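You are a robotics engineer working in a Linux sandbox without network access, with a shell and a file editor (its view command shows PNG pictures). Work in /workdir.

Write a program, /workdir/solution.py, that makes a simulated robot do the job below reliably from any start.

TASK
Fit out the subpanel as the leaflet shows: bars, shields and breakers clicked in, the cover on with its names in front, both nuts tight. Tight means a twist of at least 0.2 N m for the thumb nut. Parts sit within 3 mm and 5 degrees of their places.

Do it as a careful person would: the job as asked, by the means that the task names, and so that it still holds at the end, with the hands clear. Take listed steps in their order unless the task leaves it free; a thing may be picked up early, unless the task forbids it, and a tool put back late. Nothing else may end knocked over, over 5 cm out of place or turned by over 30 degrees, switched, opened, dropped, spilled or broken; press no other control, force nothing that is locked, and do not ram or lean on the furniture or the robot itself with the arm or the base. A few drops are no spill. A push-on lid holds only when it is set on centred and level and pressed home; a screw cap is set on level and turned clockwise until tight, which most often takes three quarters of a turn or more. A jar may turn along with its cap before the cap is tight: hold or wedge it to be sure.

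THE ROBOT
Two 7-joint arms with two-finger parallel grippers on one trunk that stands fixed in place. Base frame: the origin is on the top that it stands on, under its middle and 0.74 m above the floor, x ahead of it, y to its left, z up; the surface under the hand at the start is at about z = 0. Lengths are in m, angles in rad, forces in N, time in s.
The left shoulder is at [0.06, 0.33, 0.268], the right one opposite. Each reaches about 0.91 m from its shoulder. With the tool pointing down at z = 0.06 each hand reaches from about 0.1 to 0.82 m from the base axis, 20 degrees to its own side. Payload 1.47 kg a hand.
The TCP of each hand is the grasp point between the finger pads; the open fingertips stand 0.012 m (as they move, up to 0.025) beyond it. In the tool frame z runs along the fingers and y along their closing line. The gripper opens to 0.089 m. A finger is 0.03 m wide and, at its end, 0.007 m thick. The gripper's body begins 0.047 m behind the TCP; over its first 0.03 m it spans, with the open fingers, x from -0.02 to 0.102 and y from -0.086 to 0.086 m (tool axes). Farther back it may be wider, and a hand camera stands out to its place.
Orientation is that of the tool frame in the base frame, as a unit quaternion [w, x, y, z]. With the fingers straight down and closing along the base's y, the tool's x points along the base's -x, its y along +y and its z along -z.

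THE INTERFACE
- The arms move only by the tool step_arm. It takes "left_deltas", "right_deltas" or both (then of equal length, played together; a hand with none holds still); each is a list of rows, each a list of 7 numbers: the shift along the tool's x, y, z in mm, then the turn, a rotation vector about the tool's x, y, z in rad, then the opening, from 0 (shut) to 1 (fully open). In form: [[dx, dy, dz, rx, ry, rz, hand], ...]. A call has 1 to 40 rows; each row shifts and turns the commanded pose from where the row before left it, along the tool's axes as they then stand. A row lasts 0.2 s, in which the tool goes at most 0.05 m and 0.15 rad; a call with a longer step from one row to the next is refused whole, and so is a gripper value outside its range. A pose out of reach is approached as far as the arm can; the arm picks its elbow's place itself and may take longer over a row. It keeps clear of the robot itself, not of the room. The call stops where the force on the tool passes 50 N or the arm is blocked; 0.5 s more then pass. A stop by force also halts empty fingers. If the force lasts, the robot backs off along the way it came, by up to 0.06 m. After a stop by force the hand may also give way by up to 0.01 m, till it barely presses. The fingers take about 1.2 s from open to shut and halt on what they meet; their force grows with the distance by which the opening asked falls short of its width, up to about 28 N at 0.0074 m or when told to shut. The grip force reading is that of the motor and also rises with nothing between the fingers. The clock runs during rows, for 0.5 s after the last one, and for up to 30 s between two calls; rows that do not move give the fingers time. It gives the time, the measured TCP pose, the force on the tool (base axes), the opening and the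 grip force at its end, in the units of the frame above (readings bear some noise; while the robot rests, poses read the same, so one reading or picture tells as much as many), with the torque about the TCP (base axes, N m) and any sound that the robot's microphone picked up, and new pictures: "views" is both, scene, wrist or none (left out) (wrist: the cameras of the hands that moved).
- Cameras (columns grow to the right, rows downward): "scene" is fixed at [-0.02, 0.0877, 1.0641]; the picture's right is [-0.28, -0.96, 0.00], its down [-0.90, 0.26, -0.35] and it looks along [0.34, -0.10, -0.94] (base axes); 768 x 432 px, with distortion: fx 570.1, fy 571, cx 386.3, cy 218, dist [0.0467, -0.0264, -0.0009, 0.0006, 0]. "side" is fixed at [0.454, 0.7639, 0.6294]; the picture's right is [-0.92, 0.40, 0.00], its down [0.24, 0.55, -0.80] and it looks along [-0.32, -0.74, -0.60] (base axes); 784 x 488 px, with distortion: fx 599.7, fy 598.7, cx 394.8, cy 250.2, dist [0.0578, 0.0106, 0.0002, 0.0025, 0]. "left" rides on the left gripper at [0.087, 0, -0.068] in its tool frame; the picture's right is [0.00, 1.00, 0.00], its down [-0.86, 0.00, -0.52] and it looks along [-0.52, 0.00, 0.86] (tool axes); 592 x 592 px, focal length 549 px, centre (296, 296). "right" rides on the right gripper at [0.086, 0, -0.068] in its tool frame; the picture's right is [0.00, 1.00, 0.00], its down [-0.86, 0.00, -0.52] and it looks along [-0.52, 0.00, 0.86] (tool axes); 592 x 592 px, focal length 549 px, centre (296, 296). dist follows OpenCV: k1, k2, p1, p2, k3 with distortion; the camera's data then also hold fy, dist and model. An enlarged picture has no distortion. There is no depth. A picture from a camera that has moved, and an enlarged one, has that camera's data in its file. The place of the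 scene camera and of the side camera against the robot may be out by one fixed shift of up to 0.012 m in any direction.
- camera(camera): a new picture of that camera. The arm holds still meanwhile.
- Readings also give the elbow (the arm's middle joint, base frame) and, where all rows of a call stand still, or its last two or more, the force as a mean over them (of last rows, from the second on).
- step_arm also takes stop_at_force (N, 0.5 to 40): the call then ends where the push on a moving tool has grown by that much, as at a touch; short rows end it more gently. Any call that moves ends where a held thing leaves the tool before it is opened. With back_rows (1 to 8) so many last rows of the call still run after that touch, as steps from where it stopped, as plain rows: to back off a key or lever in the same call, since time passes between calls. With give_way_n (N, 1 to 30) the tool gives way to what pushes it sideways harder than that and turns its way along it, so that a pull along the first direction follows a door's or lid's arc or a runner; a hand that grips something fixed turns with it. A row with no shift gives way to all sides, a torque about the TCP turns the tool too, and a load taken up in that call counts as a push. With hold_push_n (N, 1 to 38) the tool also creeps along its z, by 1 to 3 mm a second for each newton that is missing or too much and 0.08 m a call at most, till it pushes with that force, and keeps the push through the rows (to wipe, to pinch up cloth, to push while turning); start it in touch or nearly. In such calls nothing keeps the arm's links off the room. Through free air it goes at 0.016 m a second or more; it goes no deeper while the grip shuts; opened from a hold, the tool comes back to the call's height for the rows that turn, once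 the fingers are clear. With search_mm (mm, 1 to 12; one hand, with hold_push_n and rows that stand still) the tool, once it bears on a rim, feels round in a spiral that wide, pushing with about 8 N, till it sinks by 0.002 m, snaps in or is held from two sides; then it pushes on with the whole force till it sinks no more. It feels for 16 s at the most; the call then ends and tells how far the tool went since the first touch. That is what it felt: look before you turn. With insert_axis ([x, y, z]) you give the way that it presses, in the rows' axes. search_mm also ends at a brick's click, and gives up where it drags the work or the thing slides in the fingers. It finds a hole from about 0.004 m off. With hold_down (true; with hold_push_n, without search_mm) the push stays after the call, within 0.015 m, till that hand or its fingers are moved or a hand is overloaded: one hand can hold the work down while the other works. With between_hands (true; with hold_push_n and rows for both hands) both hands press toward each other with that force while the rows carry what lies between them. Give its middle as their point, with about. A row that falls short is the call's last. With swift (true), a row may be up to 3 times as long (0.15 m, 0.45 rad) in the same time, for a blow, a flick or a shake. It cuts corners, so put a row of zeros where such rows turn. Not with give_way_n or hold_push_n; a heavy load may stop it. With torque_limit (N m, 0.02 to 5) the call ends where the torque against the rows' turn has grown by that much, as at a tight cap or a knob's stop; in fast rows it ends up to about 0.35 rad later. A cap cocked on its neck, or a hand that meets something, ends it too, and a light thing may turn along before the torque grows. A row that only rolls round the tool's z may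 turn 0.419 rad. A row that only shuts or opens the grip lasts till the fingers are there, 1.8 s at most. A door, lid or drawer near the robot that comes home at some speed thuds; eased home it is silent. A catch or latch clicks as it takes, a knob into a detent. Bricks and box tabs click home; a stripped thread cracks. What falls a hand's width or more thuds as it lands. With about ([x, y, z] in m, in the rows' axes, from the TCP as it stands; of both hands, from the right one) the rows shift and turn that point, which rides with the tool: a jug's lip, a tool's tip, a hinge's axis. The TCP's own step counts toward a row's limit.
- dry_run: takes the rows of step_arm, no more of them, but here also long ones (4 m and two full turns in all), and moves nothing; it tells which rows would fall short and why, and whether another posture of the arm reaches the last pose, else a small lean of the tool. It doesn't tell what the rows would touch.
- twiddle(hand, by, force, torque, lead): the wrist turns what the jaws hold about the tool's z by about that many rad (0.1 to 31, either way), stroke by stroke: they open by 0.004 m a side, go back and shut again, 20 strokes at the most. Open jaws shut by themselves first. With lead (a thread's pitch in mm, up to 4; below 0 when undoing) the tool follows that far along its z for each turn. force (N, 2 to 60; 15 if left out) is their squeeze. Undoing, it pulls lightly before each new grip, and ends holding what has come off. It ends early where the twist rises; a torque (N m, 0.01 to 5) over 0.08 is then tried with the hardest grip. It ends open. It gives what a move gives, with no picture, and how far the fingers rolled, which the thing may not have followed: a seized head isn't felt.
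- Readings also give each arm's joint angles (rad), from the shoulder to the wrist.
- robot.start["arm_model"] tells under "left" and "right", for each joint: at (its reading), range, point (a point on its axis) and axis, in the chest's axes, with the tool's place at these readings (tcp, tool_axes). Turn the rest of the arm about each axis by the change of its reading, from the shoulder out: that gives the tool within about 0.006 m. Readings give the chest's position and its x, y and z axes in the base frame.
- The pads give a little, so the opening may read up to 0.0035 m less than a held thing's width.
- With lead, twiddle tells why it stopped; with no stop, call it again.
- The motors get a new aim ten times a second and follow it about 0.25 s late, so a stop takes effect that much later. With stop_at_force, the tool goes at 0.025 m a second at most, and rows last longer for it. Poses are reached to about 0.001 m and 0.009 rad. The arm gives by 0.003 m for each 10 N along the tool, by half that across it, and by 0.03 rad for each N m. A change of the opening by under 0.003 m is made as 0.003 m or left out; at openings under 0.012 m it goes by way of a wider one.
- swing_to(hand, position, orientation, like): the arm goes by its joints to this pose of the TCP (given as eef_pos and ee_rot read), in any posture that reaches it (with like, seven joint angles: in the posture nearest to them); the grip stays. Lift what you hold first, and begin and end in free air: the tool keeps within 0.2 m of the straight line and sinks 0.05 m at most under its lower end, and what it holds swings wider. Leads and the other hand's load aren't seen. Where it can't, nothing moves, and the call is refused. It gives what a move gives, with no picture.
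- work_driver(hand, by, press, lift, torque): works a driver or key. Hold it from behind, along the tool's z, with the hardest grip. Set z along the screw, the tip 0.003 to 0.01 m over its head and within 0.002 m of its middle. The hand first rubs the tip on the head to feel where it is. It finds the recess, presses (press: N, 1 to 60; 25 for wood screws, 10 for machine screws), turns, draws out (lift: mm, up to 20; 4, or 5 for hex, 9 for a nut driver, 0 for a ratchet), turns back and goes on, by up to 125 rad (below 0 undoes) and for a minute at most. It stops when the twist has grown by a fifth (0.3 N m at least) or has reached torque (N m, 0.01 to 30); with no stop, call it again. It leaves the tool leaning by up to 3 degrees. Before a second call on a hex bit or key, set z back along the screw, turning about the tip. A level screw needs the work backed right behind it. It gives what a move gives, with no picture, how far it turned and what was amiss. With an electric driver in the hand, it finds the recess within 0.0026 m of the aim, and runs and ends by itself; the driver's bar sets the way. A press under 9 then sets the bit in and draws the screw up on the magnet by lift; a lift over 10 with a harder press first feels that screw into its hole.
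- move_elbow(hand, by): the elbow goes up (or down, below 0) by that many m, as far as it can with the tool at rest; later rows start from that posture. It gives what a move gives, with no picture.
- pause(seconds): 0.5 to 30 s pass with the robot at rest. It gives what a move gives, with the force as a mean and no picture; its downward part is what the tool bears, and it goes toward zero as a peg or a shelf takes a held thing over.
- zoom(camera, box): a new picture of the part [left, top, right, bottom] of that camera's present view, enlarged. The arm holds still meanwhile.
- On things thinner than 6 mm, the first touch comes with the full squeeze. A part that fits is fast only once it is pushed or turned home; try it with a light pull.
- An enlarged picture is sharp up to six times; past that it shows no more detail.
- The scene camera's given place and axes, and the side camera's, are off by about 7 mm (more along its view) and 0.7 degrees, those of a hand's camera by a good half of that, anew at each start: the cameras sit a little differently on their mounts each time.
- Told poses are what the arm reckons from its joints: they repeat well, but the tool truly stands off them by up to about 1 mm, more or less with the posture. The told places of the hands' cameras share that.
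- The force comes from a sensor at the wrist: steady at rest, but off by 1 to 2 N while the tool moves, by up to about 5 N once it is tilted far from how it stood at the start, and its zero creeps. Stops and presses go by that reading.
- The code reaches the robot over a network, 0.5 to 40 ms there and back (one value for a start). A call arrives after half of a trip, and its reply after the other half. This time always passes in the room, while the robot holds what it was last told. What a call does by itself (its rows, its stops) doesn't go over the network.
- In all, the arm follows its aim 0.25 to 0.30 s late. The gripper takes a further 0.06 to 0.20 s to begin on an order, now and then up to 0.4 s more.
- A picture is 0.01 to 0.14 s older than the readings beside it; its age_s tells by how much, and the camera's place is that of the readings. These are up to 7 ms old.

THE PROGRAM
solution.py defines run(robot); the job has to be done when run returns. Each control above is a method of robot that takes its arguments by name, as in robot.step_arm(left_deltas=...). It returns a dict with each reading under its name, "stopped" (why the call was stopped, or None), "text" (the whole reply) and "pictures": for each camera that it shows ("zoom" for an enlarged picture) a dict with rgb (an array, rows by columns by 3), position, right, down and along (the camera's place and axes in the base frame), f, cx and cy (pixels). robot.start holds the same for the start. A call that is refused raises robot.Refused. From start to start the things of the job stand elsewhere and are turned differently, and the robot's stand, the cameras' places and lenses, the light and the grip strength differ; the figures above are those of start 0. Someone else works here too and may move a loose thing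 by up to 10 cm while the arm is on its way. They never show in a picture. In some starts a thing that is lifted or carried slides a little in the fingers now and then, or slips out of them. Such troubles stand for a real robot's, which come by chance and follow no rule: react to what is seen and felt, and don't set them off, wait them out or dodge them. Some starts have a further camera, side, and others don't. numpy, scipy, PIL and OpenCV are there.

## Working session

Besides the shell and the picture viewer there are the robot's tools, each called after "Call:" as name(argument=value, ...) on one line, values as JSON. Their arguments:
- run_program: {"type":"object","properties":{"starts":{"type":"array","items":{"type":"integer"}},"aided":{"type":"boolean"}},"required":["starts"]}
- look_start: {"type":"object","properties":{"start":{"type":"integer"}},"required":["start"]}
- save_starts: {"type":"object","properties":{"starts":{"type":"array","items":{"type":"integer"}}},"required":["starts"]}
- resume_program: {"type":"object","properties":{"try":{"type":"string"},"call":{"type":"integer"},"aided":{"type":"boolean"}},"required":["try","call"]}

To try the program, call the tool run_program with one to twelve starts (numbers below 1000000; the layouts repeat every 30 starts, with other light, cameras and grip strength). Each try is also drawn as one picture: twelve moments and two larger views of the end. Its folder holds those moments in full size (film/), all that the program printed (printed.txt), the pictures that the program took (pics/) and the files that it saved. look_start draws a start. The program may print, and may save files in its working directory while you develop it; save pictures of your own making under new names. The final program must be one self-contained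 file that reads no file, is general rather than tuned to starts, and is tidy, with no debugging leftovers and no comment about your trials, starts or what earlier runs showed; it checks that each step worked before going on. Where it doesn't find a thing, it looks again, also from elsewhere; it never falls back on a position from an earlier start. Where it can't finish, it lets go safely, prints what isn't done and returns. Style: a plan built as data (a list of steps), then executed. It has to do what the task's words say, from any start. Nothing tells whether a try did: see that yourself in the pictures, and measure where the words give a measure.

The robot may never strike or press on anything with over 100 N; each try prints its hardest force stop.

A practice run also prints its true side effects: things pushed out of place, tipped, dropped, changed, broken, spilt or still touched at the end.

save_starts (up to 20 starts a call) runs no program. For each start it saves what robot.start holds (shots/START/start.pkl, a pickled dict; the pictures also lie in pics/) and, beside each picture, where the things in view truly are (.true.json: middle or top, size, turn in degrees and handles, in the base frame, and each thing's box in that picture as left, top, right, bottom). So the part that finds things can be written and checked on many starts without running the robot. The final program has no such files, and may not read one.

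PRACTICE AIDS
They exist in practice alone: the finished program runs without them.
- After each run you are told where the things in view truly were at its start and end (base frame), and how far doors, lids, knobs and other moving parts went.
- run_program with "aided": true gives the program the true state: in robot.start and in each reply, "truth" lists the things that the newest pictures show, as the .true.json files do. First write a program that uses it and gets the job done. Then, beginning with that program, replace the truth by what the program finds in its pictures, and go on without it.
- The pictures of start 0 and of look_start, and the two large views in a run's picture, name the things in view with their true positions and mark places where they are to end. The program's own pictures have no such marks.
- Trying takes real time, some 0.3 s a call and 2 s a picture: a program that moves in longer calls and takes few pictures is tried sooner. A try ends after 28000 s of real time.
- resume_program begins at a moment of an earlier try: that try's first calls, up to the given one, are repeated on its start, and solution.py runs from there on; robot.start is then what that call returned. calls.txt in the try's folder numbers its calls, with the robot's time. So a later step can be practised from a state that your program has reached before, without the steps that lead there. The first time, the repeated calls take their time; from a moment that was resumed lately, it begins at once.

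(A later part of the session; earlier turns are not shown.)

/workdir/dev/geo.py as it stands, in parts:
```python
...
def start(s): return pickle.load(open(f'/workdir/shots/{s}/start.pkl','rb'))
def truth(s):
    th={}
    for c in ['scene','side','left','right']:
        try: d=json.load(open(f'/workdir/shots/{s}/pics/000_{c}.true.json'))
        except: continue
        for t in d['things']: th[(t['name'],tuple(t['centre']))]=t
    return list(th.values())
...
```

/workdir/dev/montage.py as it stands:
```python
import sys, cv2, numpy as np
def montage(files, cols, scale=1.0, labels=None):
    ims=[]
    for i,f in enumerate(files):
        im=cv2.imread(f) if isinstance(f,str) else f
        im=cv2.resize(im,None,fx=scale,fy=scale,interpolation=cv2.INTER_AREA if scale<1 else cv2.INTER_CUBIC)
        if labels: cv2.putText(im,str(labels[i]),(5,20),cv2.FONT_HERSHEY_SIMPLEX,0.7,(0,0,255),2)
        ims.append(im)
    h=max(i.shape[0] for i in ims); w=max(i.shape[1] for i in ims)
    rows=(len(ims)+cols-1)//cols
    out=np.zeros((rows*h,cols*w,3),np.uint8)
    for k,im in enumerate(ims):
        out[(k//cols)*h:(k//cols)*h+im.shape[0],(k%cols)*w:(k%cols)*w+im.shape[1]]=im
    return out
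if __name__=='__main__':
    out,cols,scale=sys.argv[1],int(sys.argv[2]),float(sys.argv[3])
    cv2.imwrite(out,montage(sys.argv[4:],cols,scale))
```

View /workdir/view/a.jpg

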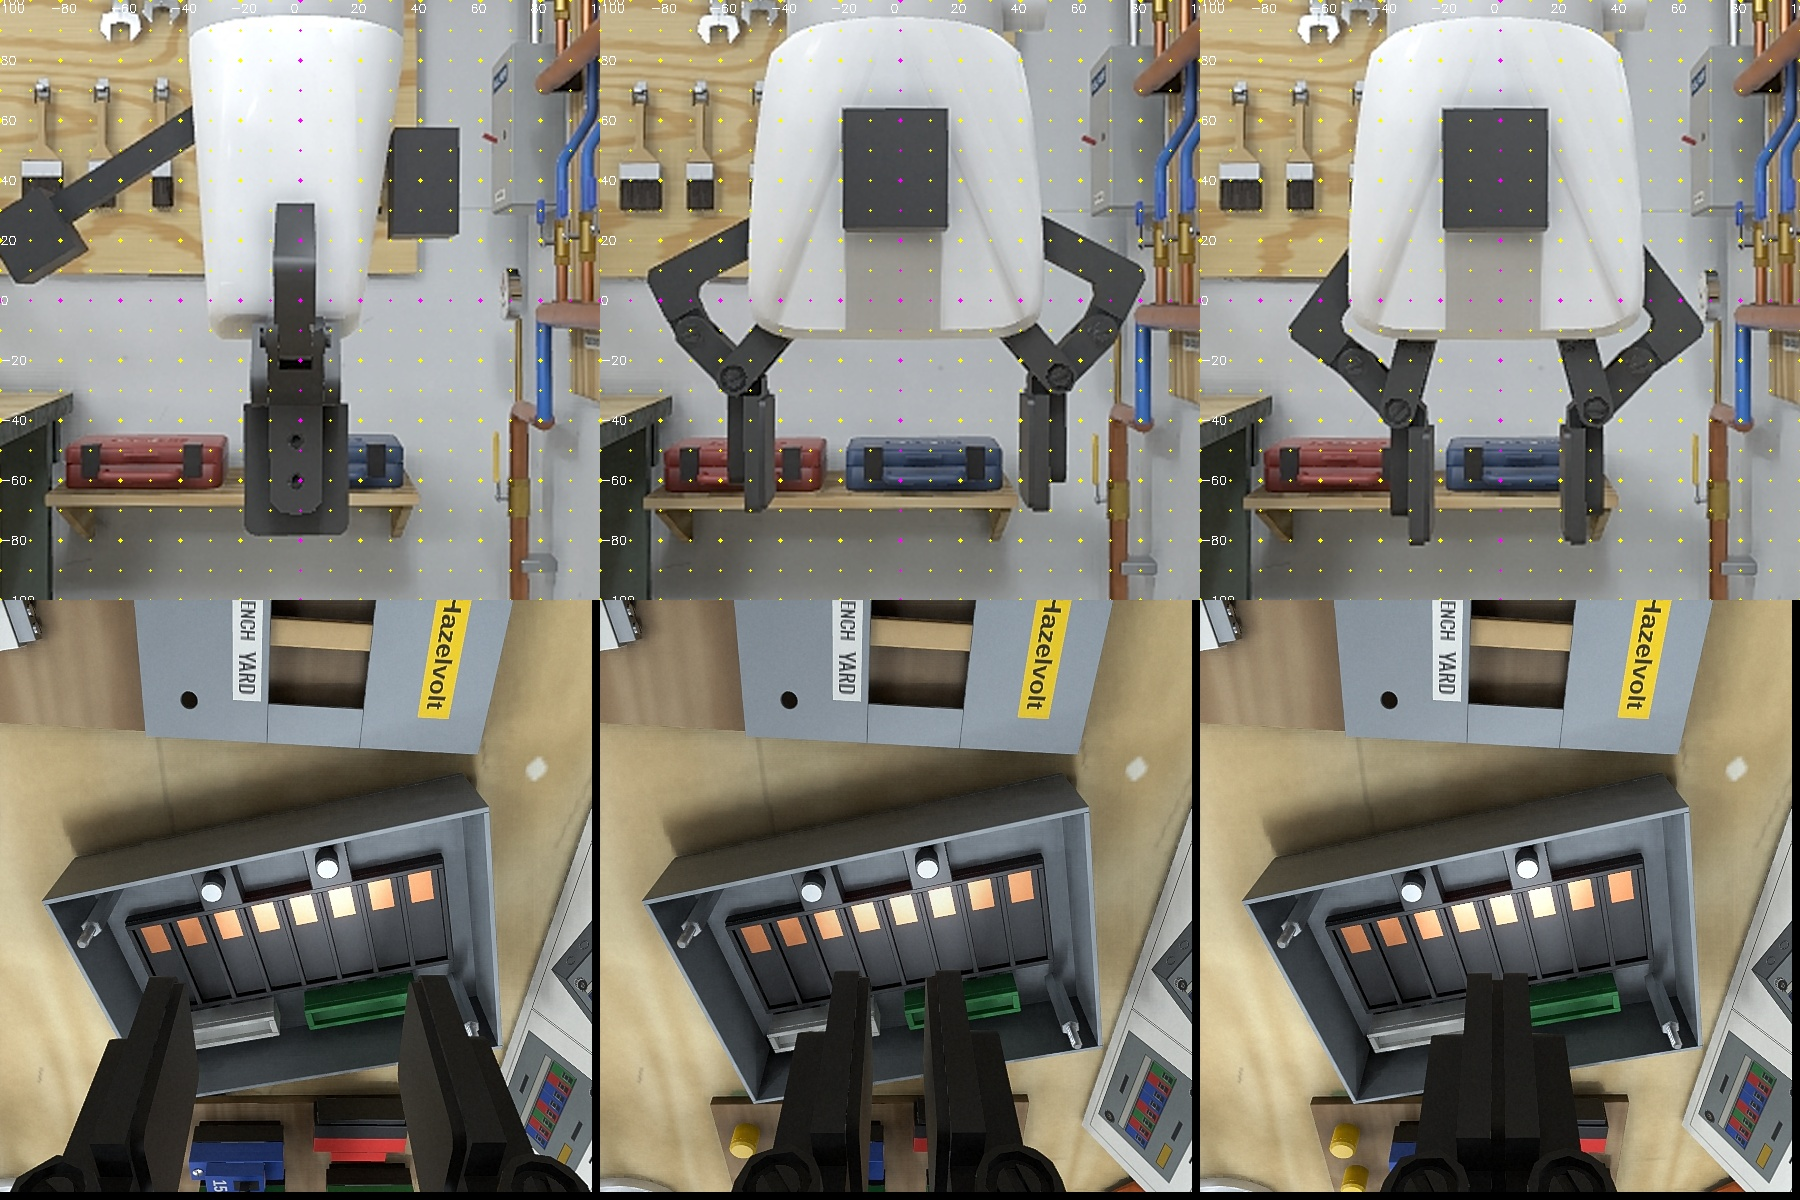

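```bash
cd /workdir; cat > dev/kin.py <<'E'
import sys; sys.path.insert(0,'/workdir/dev')
from geo import *
from scipy.spatial.transform import Rotation as Rot
from scipy.optimize import least_squares
DOWN=np.diag([-1.,1,-1])
def fk(m,q,full=False):
    T=np.eye(4); pts=[]
    for a,p,q0,qi in zip(m['axis'],m['point'],m['at'],q):
        p=np.array(p); pts.append(T[:3,:3]@p+T[:3,3]+[0,0,.268]); J=np.eye(4); J[:3,:3]=Rot.from_rotvec(np.array(a)*(qi-q0)).as_matrix(); J[:3,3]=p-J[:3,:3]@p; T=T@J
    P=T[:3,:3]@m['tcp']+T[:3,3]+[0,0,.268]; R=T[:3,:3]@np.array(m['tool_axes']).T
    return (P,R,np.array(pts)) if full else (P,R)
def ik(m,P,R,q0):
    lo,hi=np.array(m['range']).T
    def f(q):
        p,r=fk(m,q); return np.r_[(p-P)*1000,Rot.from_matrix(r@R.T).as_rotvec()*200,0.3*q[2]]
    s=least_squares(f,q0,bounds=(lo+.02,hi-.02)); return s.x,np.linalg.norm(s.fun[:6])
if __name__=='__main__':
    m=start(0)['arm_model']['left']
    for r in (0.10,0.12,0.14,0.16,0.18,0.22):
        for z in (0.035,0.07,0.11,0.16,0.25):
            q,e=ik(m,np.array([.06+r,.33,z]),Rot.from_rotvec([0,0,np.pi]).as_matrix()@DOWN,[0,-.5,0,2.8,0,1,0])
            print(r,z,q.round(2),round(e,1),fk(m,q,True)[2][[3,5]][:,[0,2]].round(2).tolist())
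    rr=[(round(np.hypot(t['centre'][0]-.06,t['centre'][1]-.33),3),s,t['tilt']) for s in range(30) for t in truth(s) if 'bar' in t['name']]
    print(sorted(rr)[:12])
    rr=[(round(np.hypot(t['centre'][0]-.06,t['centre'][1]+.33),3),s,t['name']) for s in range(30) for t in truth(s)]
    print(sorted(rr)[:12])
    print(set((t['name'],t['tilt'],tuple(t['size']),tuple(t['foot_top_z'])) for s in range(30) for t in truth(s)))
E
python3 dev/kin.py | sed 's/np.float64//g'
```

```text
0.1 0.035 [ 0.83 -2.   -1.51  3.14 -1.36  2.13  0.9 ] 45.8 [[-0.08, 0.15], [0.18, 0.3]]
0.1 0.07 [ 0.89 -2.   -1.18  3.14 -1.07  2.1   0.94] 36.1 [[-0.08, 0.16], [0.17, 0.33]]
0.1 0.11 [ 0.87 -2.   -0.82  3.14 -0.77  2.06  0.89] 18.9 [[-0.09, 0.18], [0.14, 0.37]]
0.1 0.16 [-0.   -1.76 -0.    3.14  0.    1.76 -0.  ] 0.0 [[-0.24, 0.27], [0.08, 0.41]]
0.1 0.25 [-0.   -1.51  0.    2.83  0.    1.82 -0.  ] 0.0 [[-0.23, 0.34], [0.08, 0.5]]
0.12 0.035 [ 0.82 -2.   -1.53  3.14 -1.42  2.1   0.87] 34.4 [[-0.08, 0.15], [0.18, 0.29]]
0.12 0.07 [ 0.88 -2.   -1.23  3.14 -1.15  2.07  0.91] 25.3 [[-0.08, 0.16], [0.17, 0.33]]
0.12 0.11 [ 0.87 -2.   -0.89  3.14 -0.87  2.03  0.88] 9.5 [[-0.09, 0.17], [0.14, 0.36]]
0.12 0.16 [-0.   -1.6  -0.    3.12  0.    1.62 -0.  ] 0.0 [[-0.23, 0.31], [0.1, 0.41]]
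0.12 0.25 [-0.   -1.42  0.    2.82  0.    1.73 -0.  ] 0.0 [[-0.22, 0.36], [0.1, 0.5]]
0.14 0.035 [ 0.82 -2.   -1.56  3.14 -1.49  2.07  0.85] 23.0 [[-0.08, 0.15], [0.19, 0.29]]
0.14 0.07 [ 0.87 -2.   -1.27  3.14 -1.23  2.04  0.89] 14.5 [[-0.08, 0.16], [0.17, 0.32]]
0.14 0.11 [ 0.87 -2.   -0.96  3.14 -0.96  2.    0.87] 0.0 [[-0.09, 0.17], [0.15, 0.36]]
0.14 0.16 [-0.   -1.44  0.    3.1   0.    1.49 -0.  ] 0.0 [[-0.22, 0.36], [0.12, 0.41]]
0.14 0.25 [-0.   -1.32  0.    2.81  0.    1.65 -0.  ] 0.0 [[-0.21, 0.39], [0.12, 0.5]]
0.16 0.035 [ 0.82 -2.   -1.59  3.14 -1.56  2.04  0.83] 11.6 [[-0.08, 0.14], [0.19, 0.29]]
0.16 0.07 [ 0.87 -2.   -1.32  3.14 -1.31  2.02  0.87] 3.7 [[-0.08, 0.16], [0.18, 0.32]]
0.16 0.11 [ 0.63 -1.53 -0.8   3.14 -0.8   1.53  0.63] 0.0 [[-0.15, 0.32], [0.16, 0.36]]
0.16 0.16 [-0.   -1.29  0.    3.06  0.    1.37 -0.  ] 0.0 [[-0.21, 0.4], [0.14, 0.41]]
0.16 0.25 [-0.   -1.23  0.    2.79  0.    1.58 -0.  ] 0.0 [[-0.2, 0.42], [0.14, 0.5]]
0.18 0.035 [ 0.81 -1.77 -1.54  3.14 -1.54  1.77  0.81] 0.0 [[-0.1, 0.21], [0.19, 0.28]]
0.18 0.07 [ 0.7  -1.35 -1.08  3.14 -1.08  1.35  0.7 ] 0.0 [[-0.12, 0.36], [0.18, 0.32]]
0.18 0.11 [ 0.25 -1.12 -0.35  3.14 -0.35  1.12  0.25] 0.0 [[-0.17, 0.44], [0.17, 0.36]]
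0.18 0.16 [-0.   -1.15  0.    3.03  0.    1.27 -0.  ] 0.0 [[-0.19, 0.44], [0.16, 0.41]]
0.18 0.25 [-0.   -1.13  0.    2.76  0.    1.51 -0.  ] 0.0 [[-0.18, 0.44], [0.16, 0.5]]
0.22 0.035 [-0.   -0.43 -0.    3.12  0.    0.45 -0.  ] 0.0 [[-0.02, 0.56], [0.2, 0.28]]
0.22 0.07 [-0.   -0.63 -0.    3.1   0.    0.68 -0.  ] 0.0 [[-0.07, 0.54], [0.2, 0.32]]
0.22 0.11 [-0.   -0.79 -0.    3.04  0.    0.89 -0.  ] 0.0 [[-0.11, 0.51], [0.2, 0.36]]
0.22 0.16 [-0.   -0.9   0.    2.94  0.    1.11 -0.  ] 0.0 [[-0.14, 0.49], [0.2, 0.41]]
0.22 0.25 [-0.   -0.95  0.    2.7   0.    1.39 -0.  ] 0.0 [[-0.15, 0.48], [0.2, 0.5]]
[((0.125), 27, 0), ((0.133), 1, 0), ((0.136), 7, 90), ((0.137), 17, 0), ((0.137), 20, 90), ((0.137), 24, 90), ((0.139), 16, 0), ((0.14), 29, 0), ((0.141), 4, 90), ((0.141), 11, 90), ((0.143), 6, 0), ((0.143), 21, 0)]
[((0.138), 26, 'thumb nut'), ((0.14), 1, 'lug shield'), ((0.14), 1, 'thumb nut'), ((0.14), 9, 'lug shield'), ((0.141), 0, 'thumb nut'), ((0.143), 9, 'lug shield'), ((0.144), 0, 'thumb nut'), ((0.145), 2, 'thumb nut'), ((0.145), 8, 'thumb nut'), ((0.145), 29, 'thumb nut'), ((0.147), 11, 'thumb nut'), ((0.148), 26, 'lug shield')]
{('fifteen amp breaker', 0, (0.025, 0.076, 0.06), (0.009, 0.069)), ('neutral bar', 90, (0.07, 0.011, 0.021), (0.009, 0.02)), ('twenty amp breaker', 0, (0.025, 0.076, 0.06), (0.009, 0.069)), ('thirty amp breaker', 0, (0.025, 0.076, 0.06), (0.009, 0.069)), ('fifteen amp breaker', 90, (0.025, 0.076, 0.06), (0.009, 0.034)), ('twenty amp breaker', 90, (0.025, 0.076, 0.06), (0.009, 0.034)), ('neutral bar', 0, (0.07, 0.011, 0.021), (0.009, 0.03)), ('panel cover', 0, (0.245, 0.175, 0.023), (0.025, 0.048)), ('ground bar', 0, (0.07, 0.011, 0.021), (0.009, 0.03)), ('ground bar', 90, (0.07, 0.011, 0.021), (0.009, 0.02)), ('subpanel box', 0, (0.245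, 0.175, 0.072), (0.0, 0.072)), ('thumb nut', 0, (0.027, 0.027, 0.016), (0.009, 0.025)), ('thirty amp breaker', 90, (0.025, 0.076, 0.06), (0.009, 0.034)), ('lug shield', 0, (0.022, 0.022, 0.02), (0.009, 0.029))}
```

```bash
cd /workdir; python3 -c "
import sys; sys.path.insert(0,'dev')
from montage import *
s=[1,2,5,9,12,17,19,22,27]
cv2.imwrite(f'view/a.jpg',montage([f'shots/{i}/pics/000_side.png' for i in s],3,0.75,s))
"; python3 - <<'E'
import sys; sys.path.insert(0,'/workdir/dev')
from geo import *
print([(s,start(s)['pictures']['scene']['position'].round(2).tolist(),start(s)['pictures']['side']['position'].round(2).tolist()) for s in range(0,30,2)])
E
```

```text
[(0, [-0.02, 0.09, 1.06], [0.45, 0.76, 0.63]), (2, [-0.03, -0.1, 1.07], [0.14, 0.85, 0.78]), (4, [0.12, -0.06, 1.13], [-0.33, -0.98, 0.86]), (6, [-0.04, 0.13, 1.05], [0.44, 0.8, 0.65]), (8, [0.41, -0.2, 1.12], [-0.12, -0.02, 1.46]), (10, [0.03, 0.04, 1.09], [0.13, 0.74, 0.71]), (12, [0.12, -0.04, 1.1], [-0.1, -0.81, 0.43]), (14, [0.26, -0.15, 1.1], [-0.12, -0.89, 1.0]), (16, [-0.04, -0.19, 1.03], [0.82, -0.96, 1.37]), (18, [0.17, -0.09, 1.12], [-0.66, -1.17, 1.04]), (20, [0.01, -0.17, 1.05], [0.09, 0.83, 0.62]), (22, [0.49, -0.23, 1.04], [-0.46, -1.12, 1.21]), (24, [0.02, 0.0, 1.08], [0.65, -0.66, 0.67]), (26, [0.44, -0.2, 1.07], [-0.4, -1.15, 1.24]), (28, [0.06, 0.01, 1.08], [-0.46, -1.12, 1.3])]
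```

View /workdir/view/a.jpg

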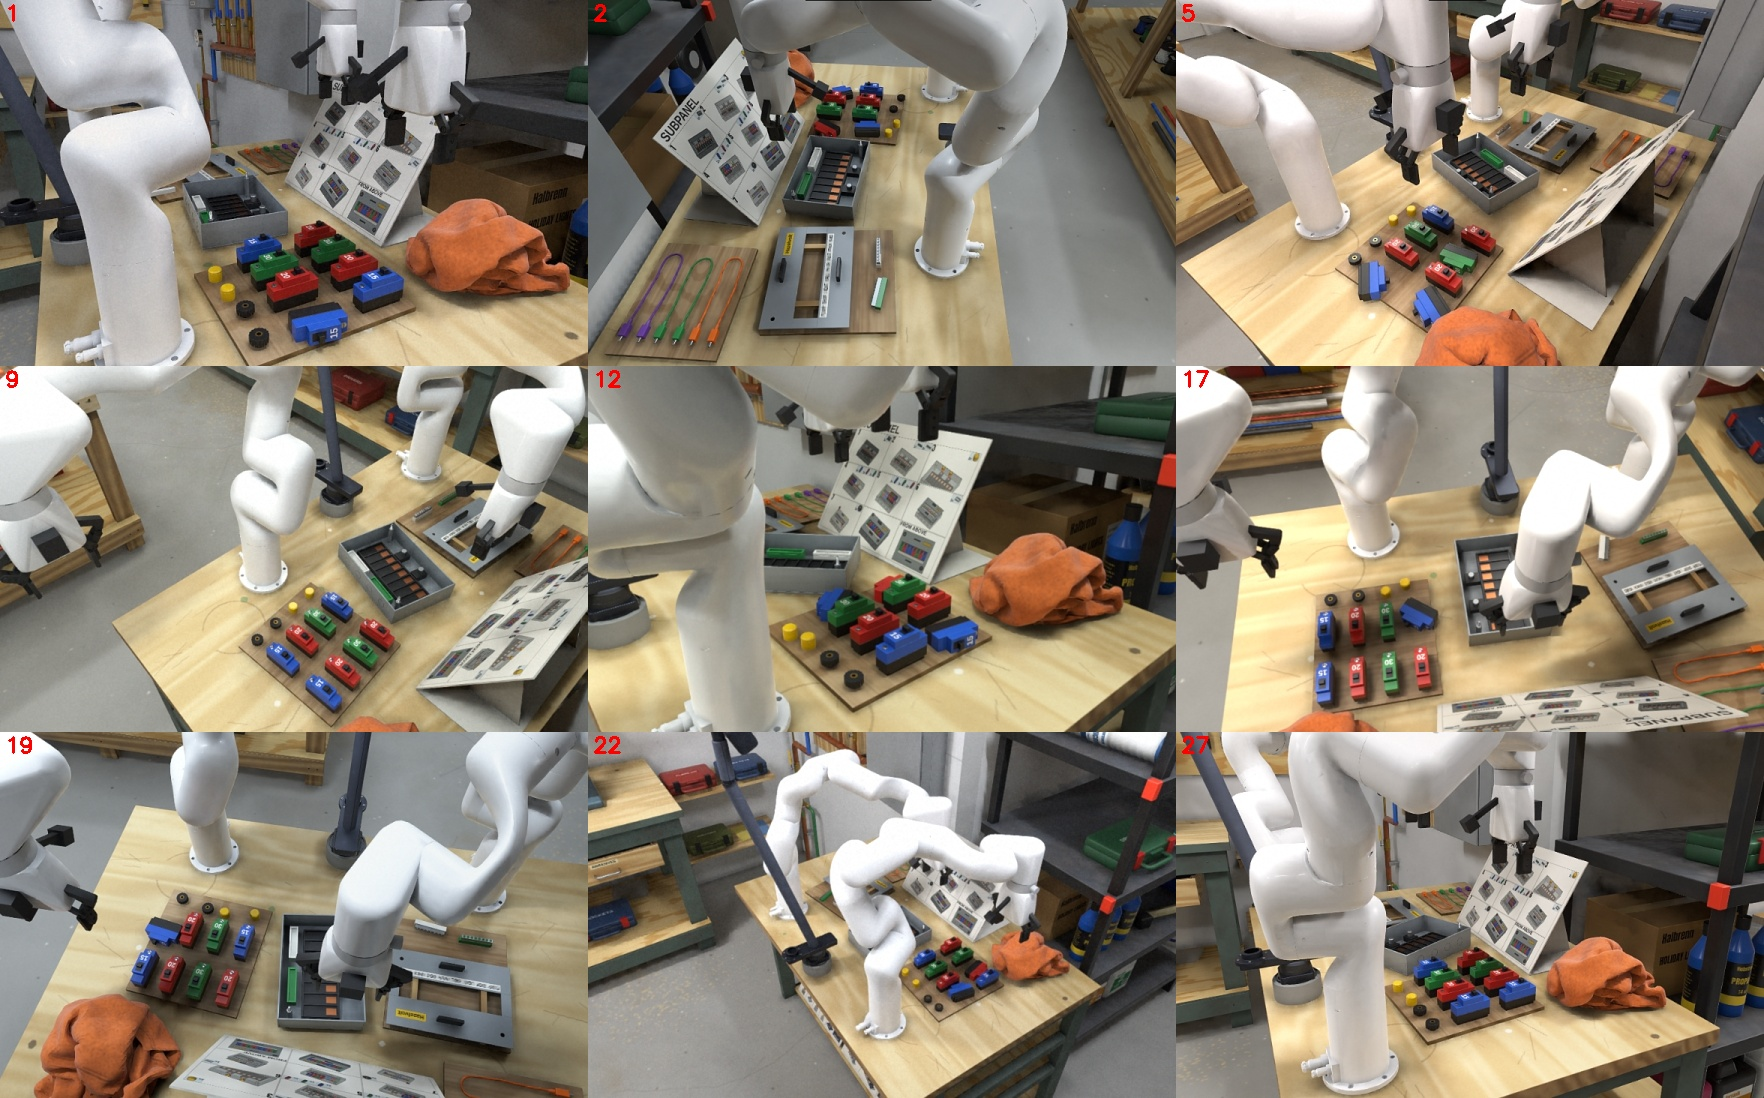

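```bash
cd /workdir; mkdir -p src; cat > src/a_geometry.py <<'E'
"""Fits out the subpanel: bars, shields, breakers, cover and thumb nuts.

Every thing has a solid model that is matched to the pictures of the hand cameras. Lengths
are in mm and angles in rad; a pose is a 4 x 4 matrix, in the base frame unless said otherwise.
"""
import itertools
from collections import namedtuple

import cv2
import numpy as np
from scipy.spatial.transform import Rotation


class Trouble(Exception):
    """A step did not work out."""


# ---------------------------------------------------------------- geometry

X, Y, Z = np.eye(3)
DEG = np.pi / 180
DOWN = np.diag([-1.0, 1.0, -1.0, 1.0])
norm = np.linalg.norm
inverse = np.linalg.inv


def shift(x=0.0, y=0.0, z=0.0):
    pose = np.eye(4)
    pose[:3, 3] = x, y, z
    return pose


def turn(vector):
    pose = np.eye(4)
    pose[:3, :3] = cv2.Rodrigues(np.array(vector, float))[0]
    return pose


def turn_of(pose):
    return Rotation.from_matrix(pose[..., :3, :3]).as_rotvec()


def apply(pose, points):
    return np.asarray(points, float) @ pose[:3, :3].T + pose[:3, 3]


def nudged(pose, step):
    """The pose shifted by step[:3] and turned about its own origin by step[3:]."""
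    origin = pose[:3, 3]
    return shift(*(origin + step[:3])) @ turn(step[3:6]) @ shift(*-origin) @ pose


def step_between(start, goal):
    """The step with which nudged takes start to goal."""
    return np.r_[goal[:3, 3] - start[:3, 3], turn_of(goal @ inverse(start))]


def unit(vectors):
    return vectors / (norm(vectors, axis=-1, keepdims=True) + 1e-12)


def swing(start, goal):
    """The shortest turn, as a vector, that takes one direction to another."""
    axis = np.cross(start, goal)
    return unit(axis) * np.arctan2(norm(axis), start @ goal)


def wrap(angle):
    return (angle + np.pi) % (2 * np.pi) - np.pi


def ramp(value, zero, one):
    return np.clip((value - zero) / (one - zero), 0, 1)


def spread(low, high, spacing):
    """The middles of equal cells between low and high."""
    count = max(1, int(round((high - low) / spacing)))
    return low + (np.arange(count) + 0.5) * (high - low) / count


E
cat > src/b_shapes.py <<'E'
# ---------------------------------------------------------------- solid models

class Prism:
    """A convex outline in x and y, drawn out from low to high in z."""

    def __init__(self, outline, low, high, colour, smooth=False):
        self.outline = np.array(outline, float)
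        self.low, self.high, self.colour, self.smooth = low, high, colour, smooth
        self.sides = np.roll(self.outline, -1, axis=0) - self.outline
        outward = unit(np.c_[self.sides[:, 1], -self.sides[:, 0], np.zeros(len(self.sides))])
        self.normals = np.vstack([outward, Z, -Z])
        self.offsets = np.r_[(outward[:, :2] * self.outline).sum(1), high, -low]

    def distance(self, points):
        return (points @ self.normals.T - self.offsets).max(-1)

    def entry(self, origin, rays, grow=0.0):
        """How far along each ray the prism begins; infinite where the ray misses it."""
        rate = self.normals @ rays.T + 1e-12
        reach = (self.offsets + grow - self.normals @ origin)[:, None] / rate
        near = np.where(rate < 0, reach, 0).max(0)
        far = np.where(rate > 0, reach, np.inf).min(0)
        return np.where(near < far, near, np.inf)

    def edges(self, spacing):
        """Rows of: point, direction, the normals of both faces, and 1 on a smooth flank."""
        thin = self.high - self.low < 1
        levels = [(self.high, Z)] if thin else [(self.high, Z), (self.low, -Z)]
        flanks = self.normals[:-2]
        for i, (corner, side) in enumerate(zip(self.outline, self.sides)):
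            for share, (z, cap) in itertools.product(spread(0, 1, spacing / norm(side)), levels):
                yield np.r_[corner + share * side, z, unit(side), 0, flanks[i], cap, 0]
            for z in [] if thin else spread(self.low, self.high, spacing):
                yield np.r_[corner, z, Z, flanks[i], flanks[i - 1], self.smooth]

    def skin(self, spacing):
        """Points all over the surface."""
        rim = np.vstack([corner + np.outer(np.arange(0, 1, spacing / norm(side)), side)
                         for corner, side in zip(self.outline, self.sides)])
        (x0, y0), (x1, y1) = self.outline.min(0), self.outline.max(0)
        caps = np.array(list(itertools.product(spread(x0, x1, spacing), spread(y0, y1, spacing),
                                               (self.low, self.high))))
        levels = np.linspace(self.low, self.high, int((self.high - self.low) / spacing) + 2)
        return np.vstack([caps[self.distance(caps) < 1e-6]]
                         + [np.c_[rim, np.full(len(rim), z)] for z in levels])


def block(length, width, low, high, colour, x=0.0, y=0.0):
    corners = np.array([(-1, -1), (1, -1), (1, 1), (-1, 1)]) * (length / 2, width / 2)
    return Prism(corners + (x, y), low, high, colour)


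def disc(diameter, low, high, colour, x=0.0, y=0.0):
    angles = np.arange(24) * 15 * DEG
    outline = np.c_[np.cos(angles), np.sin(angles)] * diameter * 0.503
    return Prism(outline + (x, y), low, high, colour, smooth=True)


def frame(outer, inner, low, high, colour, x=0.0, y=0.0):
    """Four walls round a rectangular opening."""
    end, side = (outer[0] - inner[0]) / 2, (outer[1] - inner[1]) / 2
    return [wall for sign in (-1, 1) for wall in (
        block(outer[0], side, low, high, colour, x, y + sign * (inner[1] + side) / 2),
        block(end, inner[1], low, high, colour, x + sign * (inner[0] + end) / 2, y))]


class Shape:
    """A rigid thing made of prisms."""

    def __init__(self, prisms, spacing=2.0):
        self.prisms = prisms
        self.colours = np.array([prism.colour for prism in prisms] + [""])
        self.edges = np.vstack([self._open_edges(prism, spacing) for prism in prisms])
        self.skin = np.vstack([prism.skin(2 * spacing) for prism in prisms
                               if prism.high - prism.low >= 1])
        self.middle = (self.skin.min(0) + self.skin.max(0)) / 2
        self.radius = norm(self.skin - self.middle, axis=1).max()

    def _colour_at(self, points):
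        index = np.full(len(points), -1)
        for i, prism in enumerate(self.prisms):
            index[prism.distance(points) < 0] = i
        return self.colours[index]

    def _open_edges(self, prism, spacing):
        """The prism's edges but for those that are buried or flush with a like colour."""
        edges = np.array(list(prism.edges(spacing)))
        points, first, second = edges[:, :3], 0.2 * edges[:, 6:9], 0.2 * edges[:, 9:12]
        over, past_first, past_second = (self._colour_at(points + offset) for offset in
                                         (first + second, first - second, second - first))
        buried = (past_first != "") & (past_second != "")
        flush = (over == "") & ((past_first == prism.colour) | (past_second == prism.colour))
        return edges[~buried & ~flush]

    def cast(self, pose, origin, rays, grow=0.0):
        """For each ray, how far along it the shape is met, and which prism (-1 for none)."""
        origin, rays = apply(inverse(pose), origin), rays @ pose[:3, :3]
        entries = np.array([prism.entry(origin, rays, grow) for prism in self.prisms])
        reach = entries.min(0)
        return reach, np.where(np.isfinite(reach), entries.argmin(0), -1)


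SLOTS = [(i - 3.5) * 25.4 for i in range(8)]
SOCKETS = {"white": (-66.0, -61.5), "green": (36.0, -61.5)}
LUGS = [(-35.0, 59.5), (35.0, 59.5)]
STUDS = [(-102.5, 63.5), (102.5, -63.5)]
SLOT_FLOOR, SOCKET_FLOOR, LUG_FOOT, RIM, STUD_TOP = 14.0, 20.0, 22.0, 55.0, 72.0
PLATE, BOARD = 3.0, 9.0

BOX_SHAPE = Shape(
    [block(245, 175, 0, 3, "grey"), *frame((245, 175), (239, 169), 3, RIM, "grey"),
     block(206.6, 78, 3, SLOT_FLOOR, "black"),
     *frame((206.6, 78), (200.4, 72), SLOT_FLOOR, 18, "black")]
    + [block(2.8, 72, SLOT_FLOOR, 18, "black", x + 12.7) for x in SLOTS[:-1]]
    + [block(14, 21, SLOT_FLOOR, SLOT_FLOOR + 0.1, "copper", x, 22.3) for x in SLOTS]
    + [prism for colour, at in SOCKETS.items() for prism in (
        block(79.6, 18.4, 3, SOCKET_FLOOR, colour, *at),
        *frame((79.6, 18.4), (71.6, 12), SOCKET_FLOOR, 26, colour, *at))]
    + [prism for at in LUGS for prism in (block(28, 30, 3, LUG_FOOT, "black", *at),
                                          disc(14, LUG_FOOT, 36, "metal", *at))]
    + [prism for at in STUDS for prism in (disc(10.5, 3, RIM, "metal", *at),
                                           disc(6, RIM, STUD_TOP, "metal", *at))], 3.0)
COVER_SHAPE = Shape(
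    [*frame((245, 175), (205, 48.4), 0, PLATE, "grey"),
     block(203, 14, PLATE, PLATE + 0.1, "white", 0, -35),
     block(60, 16, PLATE, PLATE + 0.1, "yellow", 75, 60)]
    + [block(50, 8, PLATE, 23, "black", 0, y) for y in (-60, 60)]
    + [disc(8.4, PLATE, PLATE + 0.1, "black", *at) for at in STUDS], 3.0)
SHIELD_SHAPE = Shape([disc(22, 0, 17.5, "yellow"), disc(18, 17.5, 20, "yellow")])
NUT_SHAPE = Shape([disc(26.4, 0, 16, "black"), disc(10, 16, 16.05, "brass"),
                   disc(5.6, 16, 16.1, "black")])


def bar_shape(colour):
    return Shape([block(70, 11, 0, 12, colour), block(66, 8, 12, 21, "metal")])


def breaker_shape(colour):
    return Shape([block(70, 21, 0, 6, "black"), block(76, 25, 6, 21.6, "black"),
                  block(76, 25, 21.6, 40, colour), block(46, 24, 40, 52, colour),
                  block(20, 13, 52, 52.1, "black", 8.7), block(7.6, 11, 52, 60, "black", 7.7),
                  disc(8, 40, 40.9, "metal", -30)])


E
cat > src/d_motion.py <<'E'
# ---------------------------------------------------------------- arms

FULL_OPENING = 88.9


def tip_reach(opening):
    """How far the fingertips stand beyond the TCP; they swing on links 55 mm long."""
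    return np.sqrt(55.0 ** 2 - (opening / 2 - 9) ** 2) - 30.0


class Chain:
    """The kinematics of one arm, for many poses at once."""

    def __init__(self, model, chest):
        self.at = np.array(model["at"])
        self.low, self.high = np.array(model["range"]).T
        self.axes = unit(np.array(model["axis"]))
        self.points = (np.array(model["point"]) + chest) * 1000
        self.tool = shift(*(np.array(model["tcp"]) + chest) * 1000)
        self.tool[:3, :3] = Rotation.from_matrix(np.array(model["tool_axes"]).T).as_matrix()
        self.shoulder = self.points[0]
        self.sense = np.sign(self.axes[0, 2])

    def forward(self, joints):
        """The tool's poses and the Jacobians."""
        link = np.tile(np.eye(4), (len(joints), 1, 1))
        axes, points = [], []
        for axis, point, angles in zip(self.axes, self.points, (joints - self.at).T):
            axes.append(link[:, :3, :3] @ axis)
            points.append(link[:, :3, :3] @ point + link[:, :3, 3])
            hinge = np.tile(np.eye(4), (len(joints), 1, 1))
            hinge[:, :3, :3] = Rotation.from_rotvec(np.outer(angles, axis)).as_matrix()
            hinge[:, :3, 3] = point - hinge[:, :3, :3] @ point
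            link = link @ hinge
        tools, axes = link @ self.tool, np.stack(axes, 1)
        levers = tools[:, None, :3, 3] - np.stack(points, 1)
        return tools, np.concatenate([np.cross(axes, levers), axes], 2).transpose(0, 2, 1)

    def bearing(self, tool):
        """The direction from the shoulder to the wrist, seen from above."""
        wrist = apply(tool, (0, 0, -247)) - self.shoulder
        return np.arctan2(wrist[1], wrist[0])

    def attitude(self, tool, roll=0.0):
        """The tool's lean and its heading, wound as the wrist is when rolled by about roll."""
        lean = swing(-Z, tool[:3, 2])
        ahead = -(turn(-lean) @ tool)[:3, 0]
        expected = np.pi + self.bearing(tool) - self.sense * roll
        return lean, expected + wrap(np.arctan2(ahead[1], ahead[0]) - expected)

    def solve(self, tools):
        """Easy postures for these poses, and how strained they are (infinite out of reach)."""
        tools = np.array(tools)
        joints = np.tile([0.0, -0.3, 0.0, 2.2, 0.0, 1.2, 0.0], (len(tools), 1))
        for row, tool in zip(joints, tools):
            row[0] = self.sense * self.bearing(tool)
            row[6] = self.sense * (np.pi + self.bearing(tool) - self.attitude(tool)[1])
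        scale = np.array([1, 1, 1, 250, 250, 250.0])
        ease = np.array([0, 0, 1, 0, 0.4, 0, 0])
        slack = np.array([0.3, 0.5, 0.3, 0.15, 0.3, 0.3, 0.3])
        for _ in range(25):
            reached, jacobians = self.forward(joints)
            miss = np.c_[tools[:, :3, 3] - reached[:, :3, 3],
                         turn_of(tools @ inverse(reached))] * scale
            jacobians = jacobians * scale[:, None]
            over = joints - np.clip(joints, self.low + slack, self.high - slack)
            stiffness = 0.5 + ease + 30 * (over != 0)
            normal = jacobians.transpose(0, 2, 1) @ jacobians + stiffness[:, None] * np.eye(7)
            pull = np.einsum("nij,ni->nj", jacobians, miss) - ease * joints - 30 * over
            step = np.linalg.solve(normal, pull[..., None])[..., 0]
            joints += step / np.maximum(1, np.abs(step).max(1, keepdims=True) / 0.4)
        strain = (ease * joints ** 2).sum(1) + 2 * ((over / slack) ** 2).sum(1)
        strain += 0.05 * joints[:, 6] ** 2 + 2 * ramp(joints[:, 3], 1.2, 0.7) ** 2
        good = (norm(miss, axis=1) < 1) & (np.abs(over) < 0.75 * slack).all(1)
        return joints, np.where(good & (joints[:, 3] > 0.7), strain, np.inf)


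class Arm:
    """One arm with its gripper and camera."""

    def __init__(self, robot, side):
        self.robot, self.side, self.reply = robot, side, robot.start
        self.chain = Chain(robot.start["arm_model"][side], robot.start["chest position"])
        self.asked = self.opening
        self.mount = np.eye(4)

    def reading(self, name):
        return np.array(self.reply[f"{self.side}_{name}"], float)

    @property
    def pose(self):
        pose = shift(*self.reading("eef_pos") * 1000)
        pose[:3, :3] = Rotation.from_quat(np.roll(self.reading("ee_rot"), -1)).as_matrix()
        return pose

    @property
    def opening(self):
        return float(self.reading("opening")) * 1000

    @property
    def joints(self):
        return self.reading("joint angles")

    def look(self, box=None):
        if box is None:
            picture = self.robot.camera(camera=self.side)["pictures"][self.side]
        else:
            picture = self.robot.zoom(camera=self.side, box=box)["pictures"]["zoom"]
        return View(picture, self.mount, [(hand_shape(round(self.opening)), self.pose)])

    def path(self, goals, stride=35.0, twist=0.13):
        """Poses a row apart through the goals, turning the way that the wrist has room for."""
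        poses, joints = [self.pose], self.joints
        lean, heading = self.chain.attitude(poses[0], joints[6] + joints[4] * np.cos(joints[5]))
        for goal in goals:
            origin = poses[-1][:3, 3]
            new_lean, new_heading = self.chain.attitude(goal)
            way = goal[:3, 3] - origin
            if abs(wrap(new_heading - heading)) < 0.3 and norm(way[:2]) < 60:
                new_heading = heading + wrap(new_heading - heading)
            angle = norm(new_lean - lean) + abs(new_heading - heading)
            count = int(max(norm(way) / stride, angle / twist)) + 1
            poses += [shift(*(origin + share * way)) @ turn(lean + share * (new_lean - lean))
                      @ turn(Z * (heading + share * (new_heading - heading))) @ DOWN
                      for share in np.arange(1, count + 1) / count]
            lean, heading = new_lean, new_heading
        return poses

    def rows(self, poses):
        steps = [inverse(start) @ end for start, end in zip(poses, poses[1:])]
        hand = np.clip(self.asked / FULL_OPENING, 0, 1)
        return [np.r_[step[:3, 3], turn_of(step), hand].tolist() for step in steps]

    def play(self, rows, **options):
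        """Runs the rows; tells why they were stopped, if they were."""
        for first in range(0, len(rows), 40):
            deltas = {f"{self.side}_deltas": rows[first:first + 40]}
            self.reply = self.robot.step_arm(**deltas, **options)
            if self.reply["stopped"]:
                break
        return self.reply["stopped"]

    def move(self, *goals, stride=35.0, **options):
        return self.play(self.rows(self.path(goals, stride)), **options)

    def open_to(self, opening):
        self.asked = opening
        self.play(self.rows([np.eye(4)] * 2))

    def relax(self):
        """Brings the elbow back to its easy place while the tool stays where it is."""
        (joints,), (strain,) = self.chain.solve([self.pose])
        if np.isfinite(strain) and 0.35 < np.abs(joints - self.joints).max() < 2.5:
            try:
                self.reply = self.robot.swing_to(
                    hand=self.side, position=self.reading("eef_pos").tolist(),
                    orientation=self.reading("ee_rot").tolist(), like=joints.tolist())
            except self.robot.Refused:
                pass


LENS = shift(86.5, 0, -68.3) @ turn(Y * -31.1 * DEG)


def viewpoint(target, distance, heading, slant):
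    """The tool pose from which the hand camera sees the target, slant off the vertical."""
    return (shift(*target) @ turn(Z * heading) @ turn(Y * -slant) @ DOWN
            @ shift(z=-distance) @ inverse(LENS))


E
cat > dev/debug.py <<'E'


# ---- development harness
import pickle as _pk, time as _tm, traceback as _tb
np.set_printoptions(precision=2, suppress=True, linewidth=200)
_LOG = []
def log(*a):
    with open('log.txt', 'a') as f: print(*a, file=f)
def fmt(p): return f"{p[:3,3].round(1)} r{(turn_of(p)/DEG).round(1)}"
def fstep(s): return f"{s[:3].round(2)} {(s[3:]/DEG).round(2)}"
class Spy:
    def __init__(s, r): s._r = r; s.start = r.start; s.Refused = r.Refused; s.n = 0; s.truth = r.start.get('truth')
    def __getattr__(s, name):
        fn = getattr(s._r, name)
        def call(**kw):
            s.n += 1
            try: r = fn(**kw)
            except s.Refused as e:
                log(f'  #{s.n} {name} REFUSED', e); raise
            if r.get('truth'): s.truth = r['truth']
            opt = {k: v for k, v in kw.items() if 'deltas' not in k and k not in ('position', 'orientation', 'like', 'insert_axis')}
            side = kw.get('hand') or ('left' if 'left_deltas' in kw else 'right')
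            extra = {k: v for k, v in r.items() if v and not k.startswith(('left_', 'right_', 'chest')) and 'joints allow' not in k and k not in ('text', 'truth', 'pictures', 'time_s', 'taken')}
            if side + '_eef_pos' in r:
                log(f"  #{s.n} {name[:5]} {side[0]} t{r['time_s']} p{(np.array(r[side+'_eef_pos'])*1000).round(1)} F{r[side+'_force']} M{r[side+'_torque']} o{r[side+'_opening']*1000:.1f}/{r[side+'_finger_force']} q{np.array(r[side+'_joint angles'])}", opt or '', extra or '')
            else: log(f'  #{s.n} {name}', opt or '', extra or '')
            for p in r.get('pictures', {}).values(): p['call'] = s.n
            return r
        return call
E
cat > dev/t_collect.py <<'E'
def run(robot):
    robot = Spy(robot)
    L, R = Arm(robot, 'left'), Arm(robot, 'right')
    T = robot.start['truth']
    box = np.array([t for t in T if t['name'] == 'subpanel box'][0]['centre']) * 1000; box[2] = 20
    data = []
    def shot(arm, tag, tool):
        here = arm.pose
        goals = [tool]
        arm.move(*goals); arm.relax()
        log(tag, fstep(step_between(tool, arm.pose)), arm.chain.solve([tool]))
        r = robot.camera(camera=arm.side)
        data.append(dict(side=arm.side, tag=tag, pic=r['pictures'][arm.side], tool=arm.pose, opening=arm.opening, truth=r['truth']))
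    def park(arm):
        s = np.sign(arm.chain.shoulder[1])
        arm.move(shift(220, s * 560, 260) @ turn(Z * (np.pi + s * 55 * DEG)) @ DOWN); arm.relax()
    for arm in (L, R):
        p = arm.pose; p[0, 3] = min(p[0, 3], 380); p[2, 3] = max(p[2, 3], 300); arm.move(p)
    park(R)
    for arm, s in ((L, 1), (R, -1)):
        shot(arm, 'mid', viewpoint((330, 20, 0), 480, np.pi + s * np.pi / 2, 0))
        b = arm.chain.bearing(shift(*box) @ DOWN)
        for k in (135, 45, -45, -135):
            shot(arm, 'cal', viewpoint(box, 300, np.pi + b + s * k * DEG, 25 * DEG))
        shot(arm, 'cal', viewpoint(box, 220, np.pi + b - s * 100 * DEG, 5 * DEG))
        if s > 0: shot(arm, 'leaf', viewpoint((540, box[1], 100), 450, 0, 40 * DEG))
        c = (290, box[1] + s * 290, 0)
        shot(arm, 'tray', viewpoint(c, 420, np.pi - s * np.pi / 2, 0))
        shot(arm, 'tray', viewpoint(c, 380, np.pi, 20 * DEG))
        park(arm)
    for cam in ('scene', 'side'):
        if cam in robot.start['pictures']:
            r = robot.camera(camera=cam); data.append(dict(side=cam, tag=cam, pic=r['pictures'][cam], truth=r['truth']))
    _pk.dump(data, open('data.pkl', 'wb'))
E
cat > dev/build.sh <<'E'
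#!/bin/bash
cd /workdir; cat src/*.py > solution.py
if [ -n "$1" ]; then cat dev/debug.py dev/t_$1.py >> solution.py; fi
cat src/*.py > dev/sol.py; python3 -c "import ast;ast.parse(open('solution.py').read())"
E
chmod +x dev/build.sh; dev/build.sh collect; time python3 -c "
import solution as s; print(len(s.BOX_SHAPE.edges),len(s.BOX_SHAPE.skin))"
```

```text
5292 10294
real	0m0.571s
user	0m0.622s
sys	0m0.083s
```

Call:
run_program(starts=[1,2], aided=true)

```text
start 1: the program ran to its end; ended at 90 s after 52 calls; force stops 0; side effects: none; picture: runs/006_start1/film.png
truly, at the start (base frame, m): subpanel box middle [0.299, 0.015, 0.036], turned -95.0 degrees; panel cover middle [0.34, 0.315, 0.037], turned -85.0 degrees; neutral bar middle [0.184, 0.226, 0.015], turned -174.0 degrees; ground bar middle [0.19, 0.356, 0.02], turned -85.0 degrees; lug shield middle [0.189, -0.22, 0.019], turned -88.0 degrees; lug shield middle [0.191, -0.28, 0.019], turned -88.0 degrees; thirty amp breaker middle [0.386, -0.273, 0.039], turned -88.0 degrees; twenty amp breaker middle [0.274, -0.338, 0.039], turned -88.0 degrees; fifteen amp breaker middle [0.389, -0.397, 0.039], turned -88.0 degrees; fifteen amp breaker middle [0.271, -0.214, 0.039], turned -88.0 degrees; twenty amp breaker middle [0.384, -0.211, 0.039], turned -88.0 degrees; thirty amp breaker middle [0.273, -0.276, 0.039], turned -88.0 degrees; twenty amp breaker middle [0.387, -0.335, 0.039], turned -88.0 degrees; fifteen amp breaker middle [0.277, -0.415, 0.021], turned 66.0 degrees; thumb nut middle [0.2, -0.333, 0.017], turned -122.0 degrees; thumb nut middle [0.194, -0.4, 0.017], turned -88.0 degrees
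truly, at the end (base frame, m): subpanel box middle [0.299, 0.015, 0.036], turned -95.0 degrees; panel cover middle [0.34, 0.315, 0.037], turned -85.0 degrees; neutral bar middle [0.184, 0.226, 0.015], turned -174.0 degrees; ground bar middle [0.19, 0.356, 0.02], turned -85.0 degrees; lug shield middle [0.189, -0.22, 0.019], turned -88.0 degrees; lug shield middle [0.191, -0.28, 0.019], turned -88.0 degrees; thirty amp breaker middle [0.386, -0.273, 0.039], turned -88.0 degrees; twenty amp breaker middle [0.274, -0.338, 0.039], turned -88.0 degrees; fifteen amp breaker middle [0.389, -0.397, 0.039], turned -88.0 degrees; fifteen amp breaker middle [0.271, -0.214, 0.039], turned -88.0 degrees; twenty amp breaker middle [0.384, -0.211, 0.039], turned -88.0 degrees; thirty amp breaker middle [0.273, -0.276, 0.039], turned -88.0 degrees; twenty amp breaker middle [0.387, -0.335, 0.039], turned -88.0 degrees; fifteen amp breaker middle [0.277, -0.415, 0.021], turned 66.0 degrees; thumb nut middle [0.2, -0.333, 0.017], turned -122.0 degrees; thumb nut middle [0.194, -0.4, 0.017], turned -88.0 degrees

start 2: the program ran to its end; ended at 91 s after 52 calls; force stops 0; side effects: none; picture: runs/006_start2/film.png
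truly, at the start (base frame, m): subpanel box middle [0.356, 0.123, 0.036], turned 87.0 degrees; panel cover middle [0.343, 0.417, 0.037], turned -84.0 degrees; neutral bar middle [0.204, 0.348, 0.02], turned -84.0 degrees; ground bar middle [0.192, 0.446, 0.015], turned 83.0 degrees; lug shield middle [0.216, -0.077, 0.019], turned -93.0 degrees; lug shield middle [0.194, -0.124, 0.019], turned -149.0 degrees; thirty amp breaker middle [0.407, -0.148, 0.039], turned -93.0 degrees; twenty amp breaker middle [0.291, -0.203, 0.039], turned -93.0 degrees; fifteen amp breaker middle [0.393, -0.268, 0.021], turned 97.0 degrees; fifteen amp breaker middle [0.28, -0.091, 0.021], turned 78.0 degrees; twenty amp breaker middle [0.407, -0.071, 0.021], turned -95.0 degrees; thirty amp breaker middle [0.295, -0.141, 0.039], turned -93.0 degrees; twenty amp breaker middle [0.404, -0.21, 0.039], turned -93.0 degrees; fifteen amp breaker middle [0.287, -0.265, 0.039], turned -93.0 degrees; thumb nut middle [0.209, -0.197, 0.017], turned -93.0 degrees; thumb nut middle [0.188, -0.262, 0.017], turned -98.0 degrees
truly, at the end (base frame, m): subpanel box middle [0.356, 0.123, 0.036], turned 87.0 degrees; panel cover middle [0.343, 0.417, 0.037], turned -84.0 degrees; neutral bar middle [0.204, 0.348, 0.02], turned -84.0 degrees; ground bar middle [0.192, 0.446, 0.015], turned 83.0 degrees; lug shield middle [0.216, -0.077, 0.019], turned -93.0 degrees; lug shield middle [0.194, -0.124, 0.019], turned -149.0 degrees; thirty amp breaker middle [0.407, -0.148, 0.039], turned -93.0 degrees; twenty amp breaker middle [0.291, -0.203, 0.039], turned -93.0 degrees; fifteen amp breaker middle [0.393, -0.268, 0.021], turned 97.0 degrees; fifteen amp breaker middle [0.28, -0.091, 0.021],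 turned 78.0 degrees; twenty amp breaker middle [0.407, -0.071, 0.021], turned -95.0 degrees; thirty amp breaker middle [0.295, -0.141, 0.039], turned -93.0 degrees; twenty amp breaker middle [0.404, -0.21, 0.039], turned -93.0 degrees; fifteen amp breaker middle [0.287, -0.265, 0.039], turned -93.0 degrees; thumb nut middle [0.209, -0.197, 0.017], turned -93.0 degrees; thumb nut middle [0.188, -0.262, 0.017], turned -98.0 degrees
```

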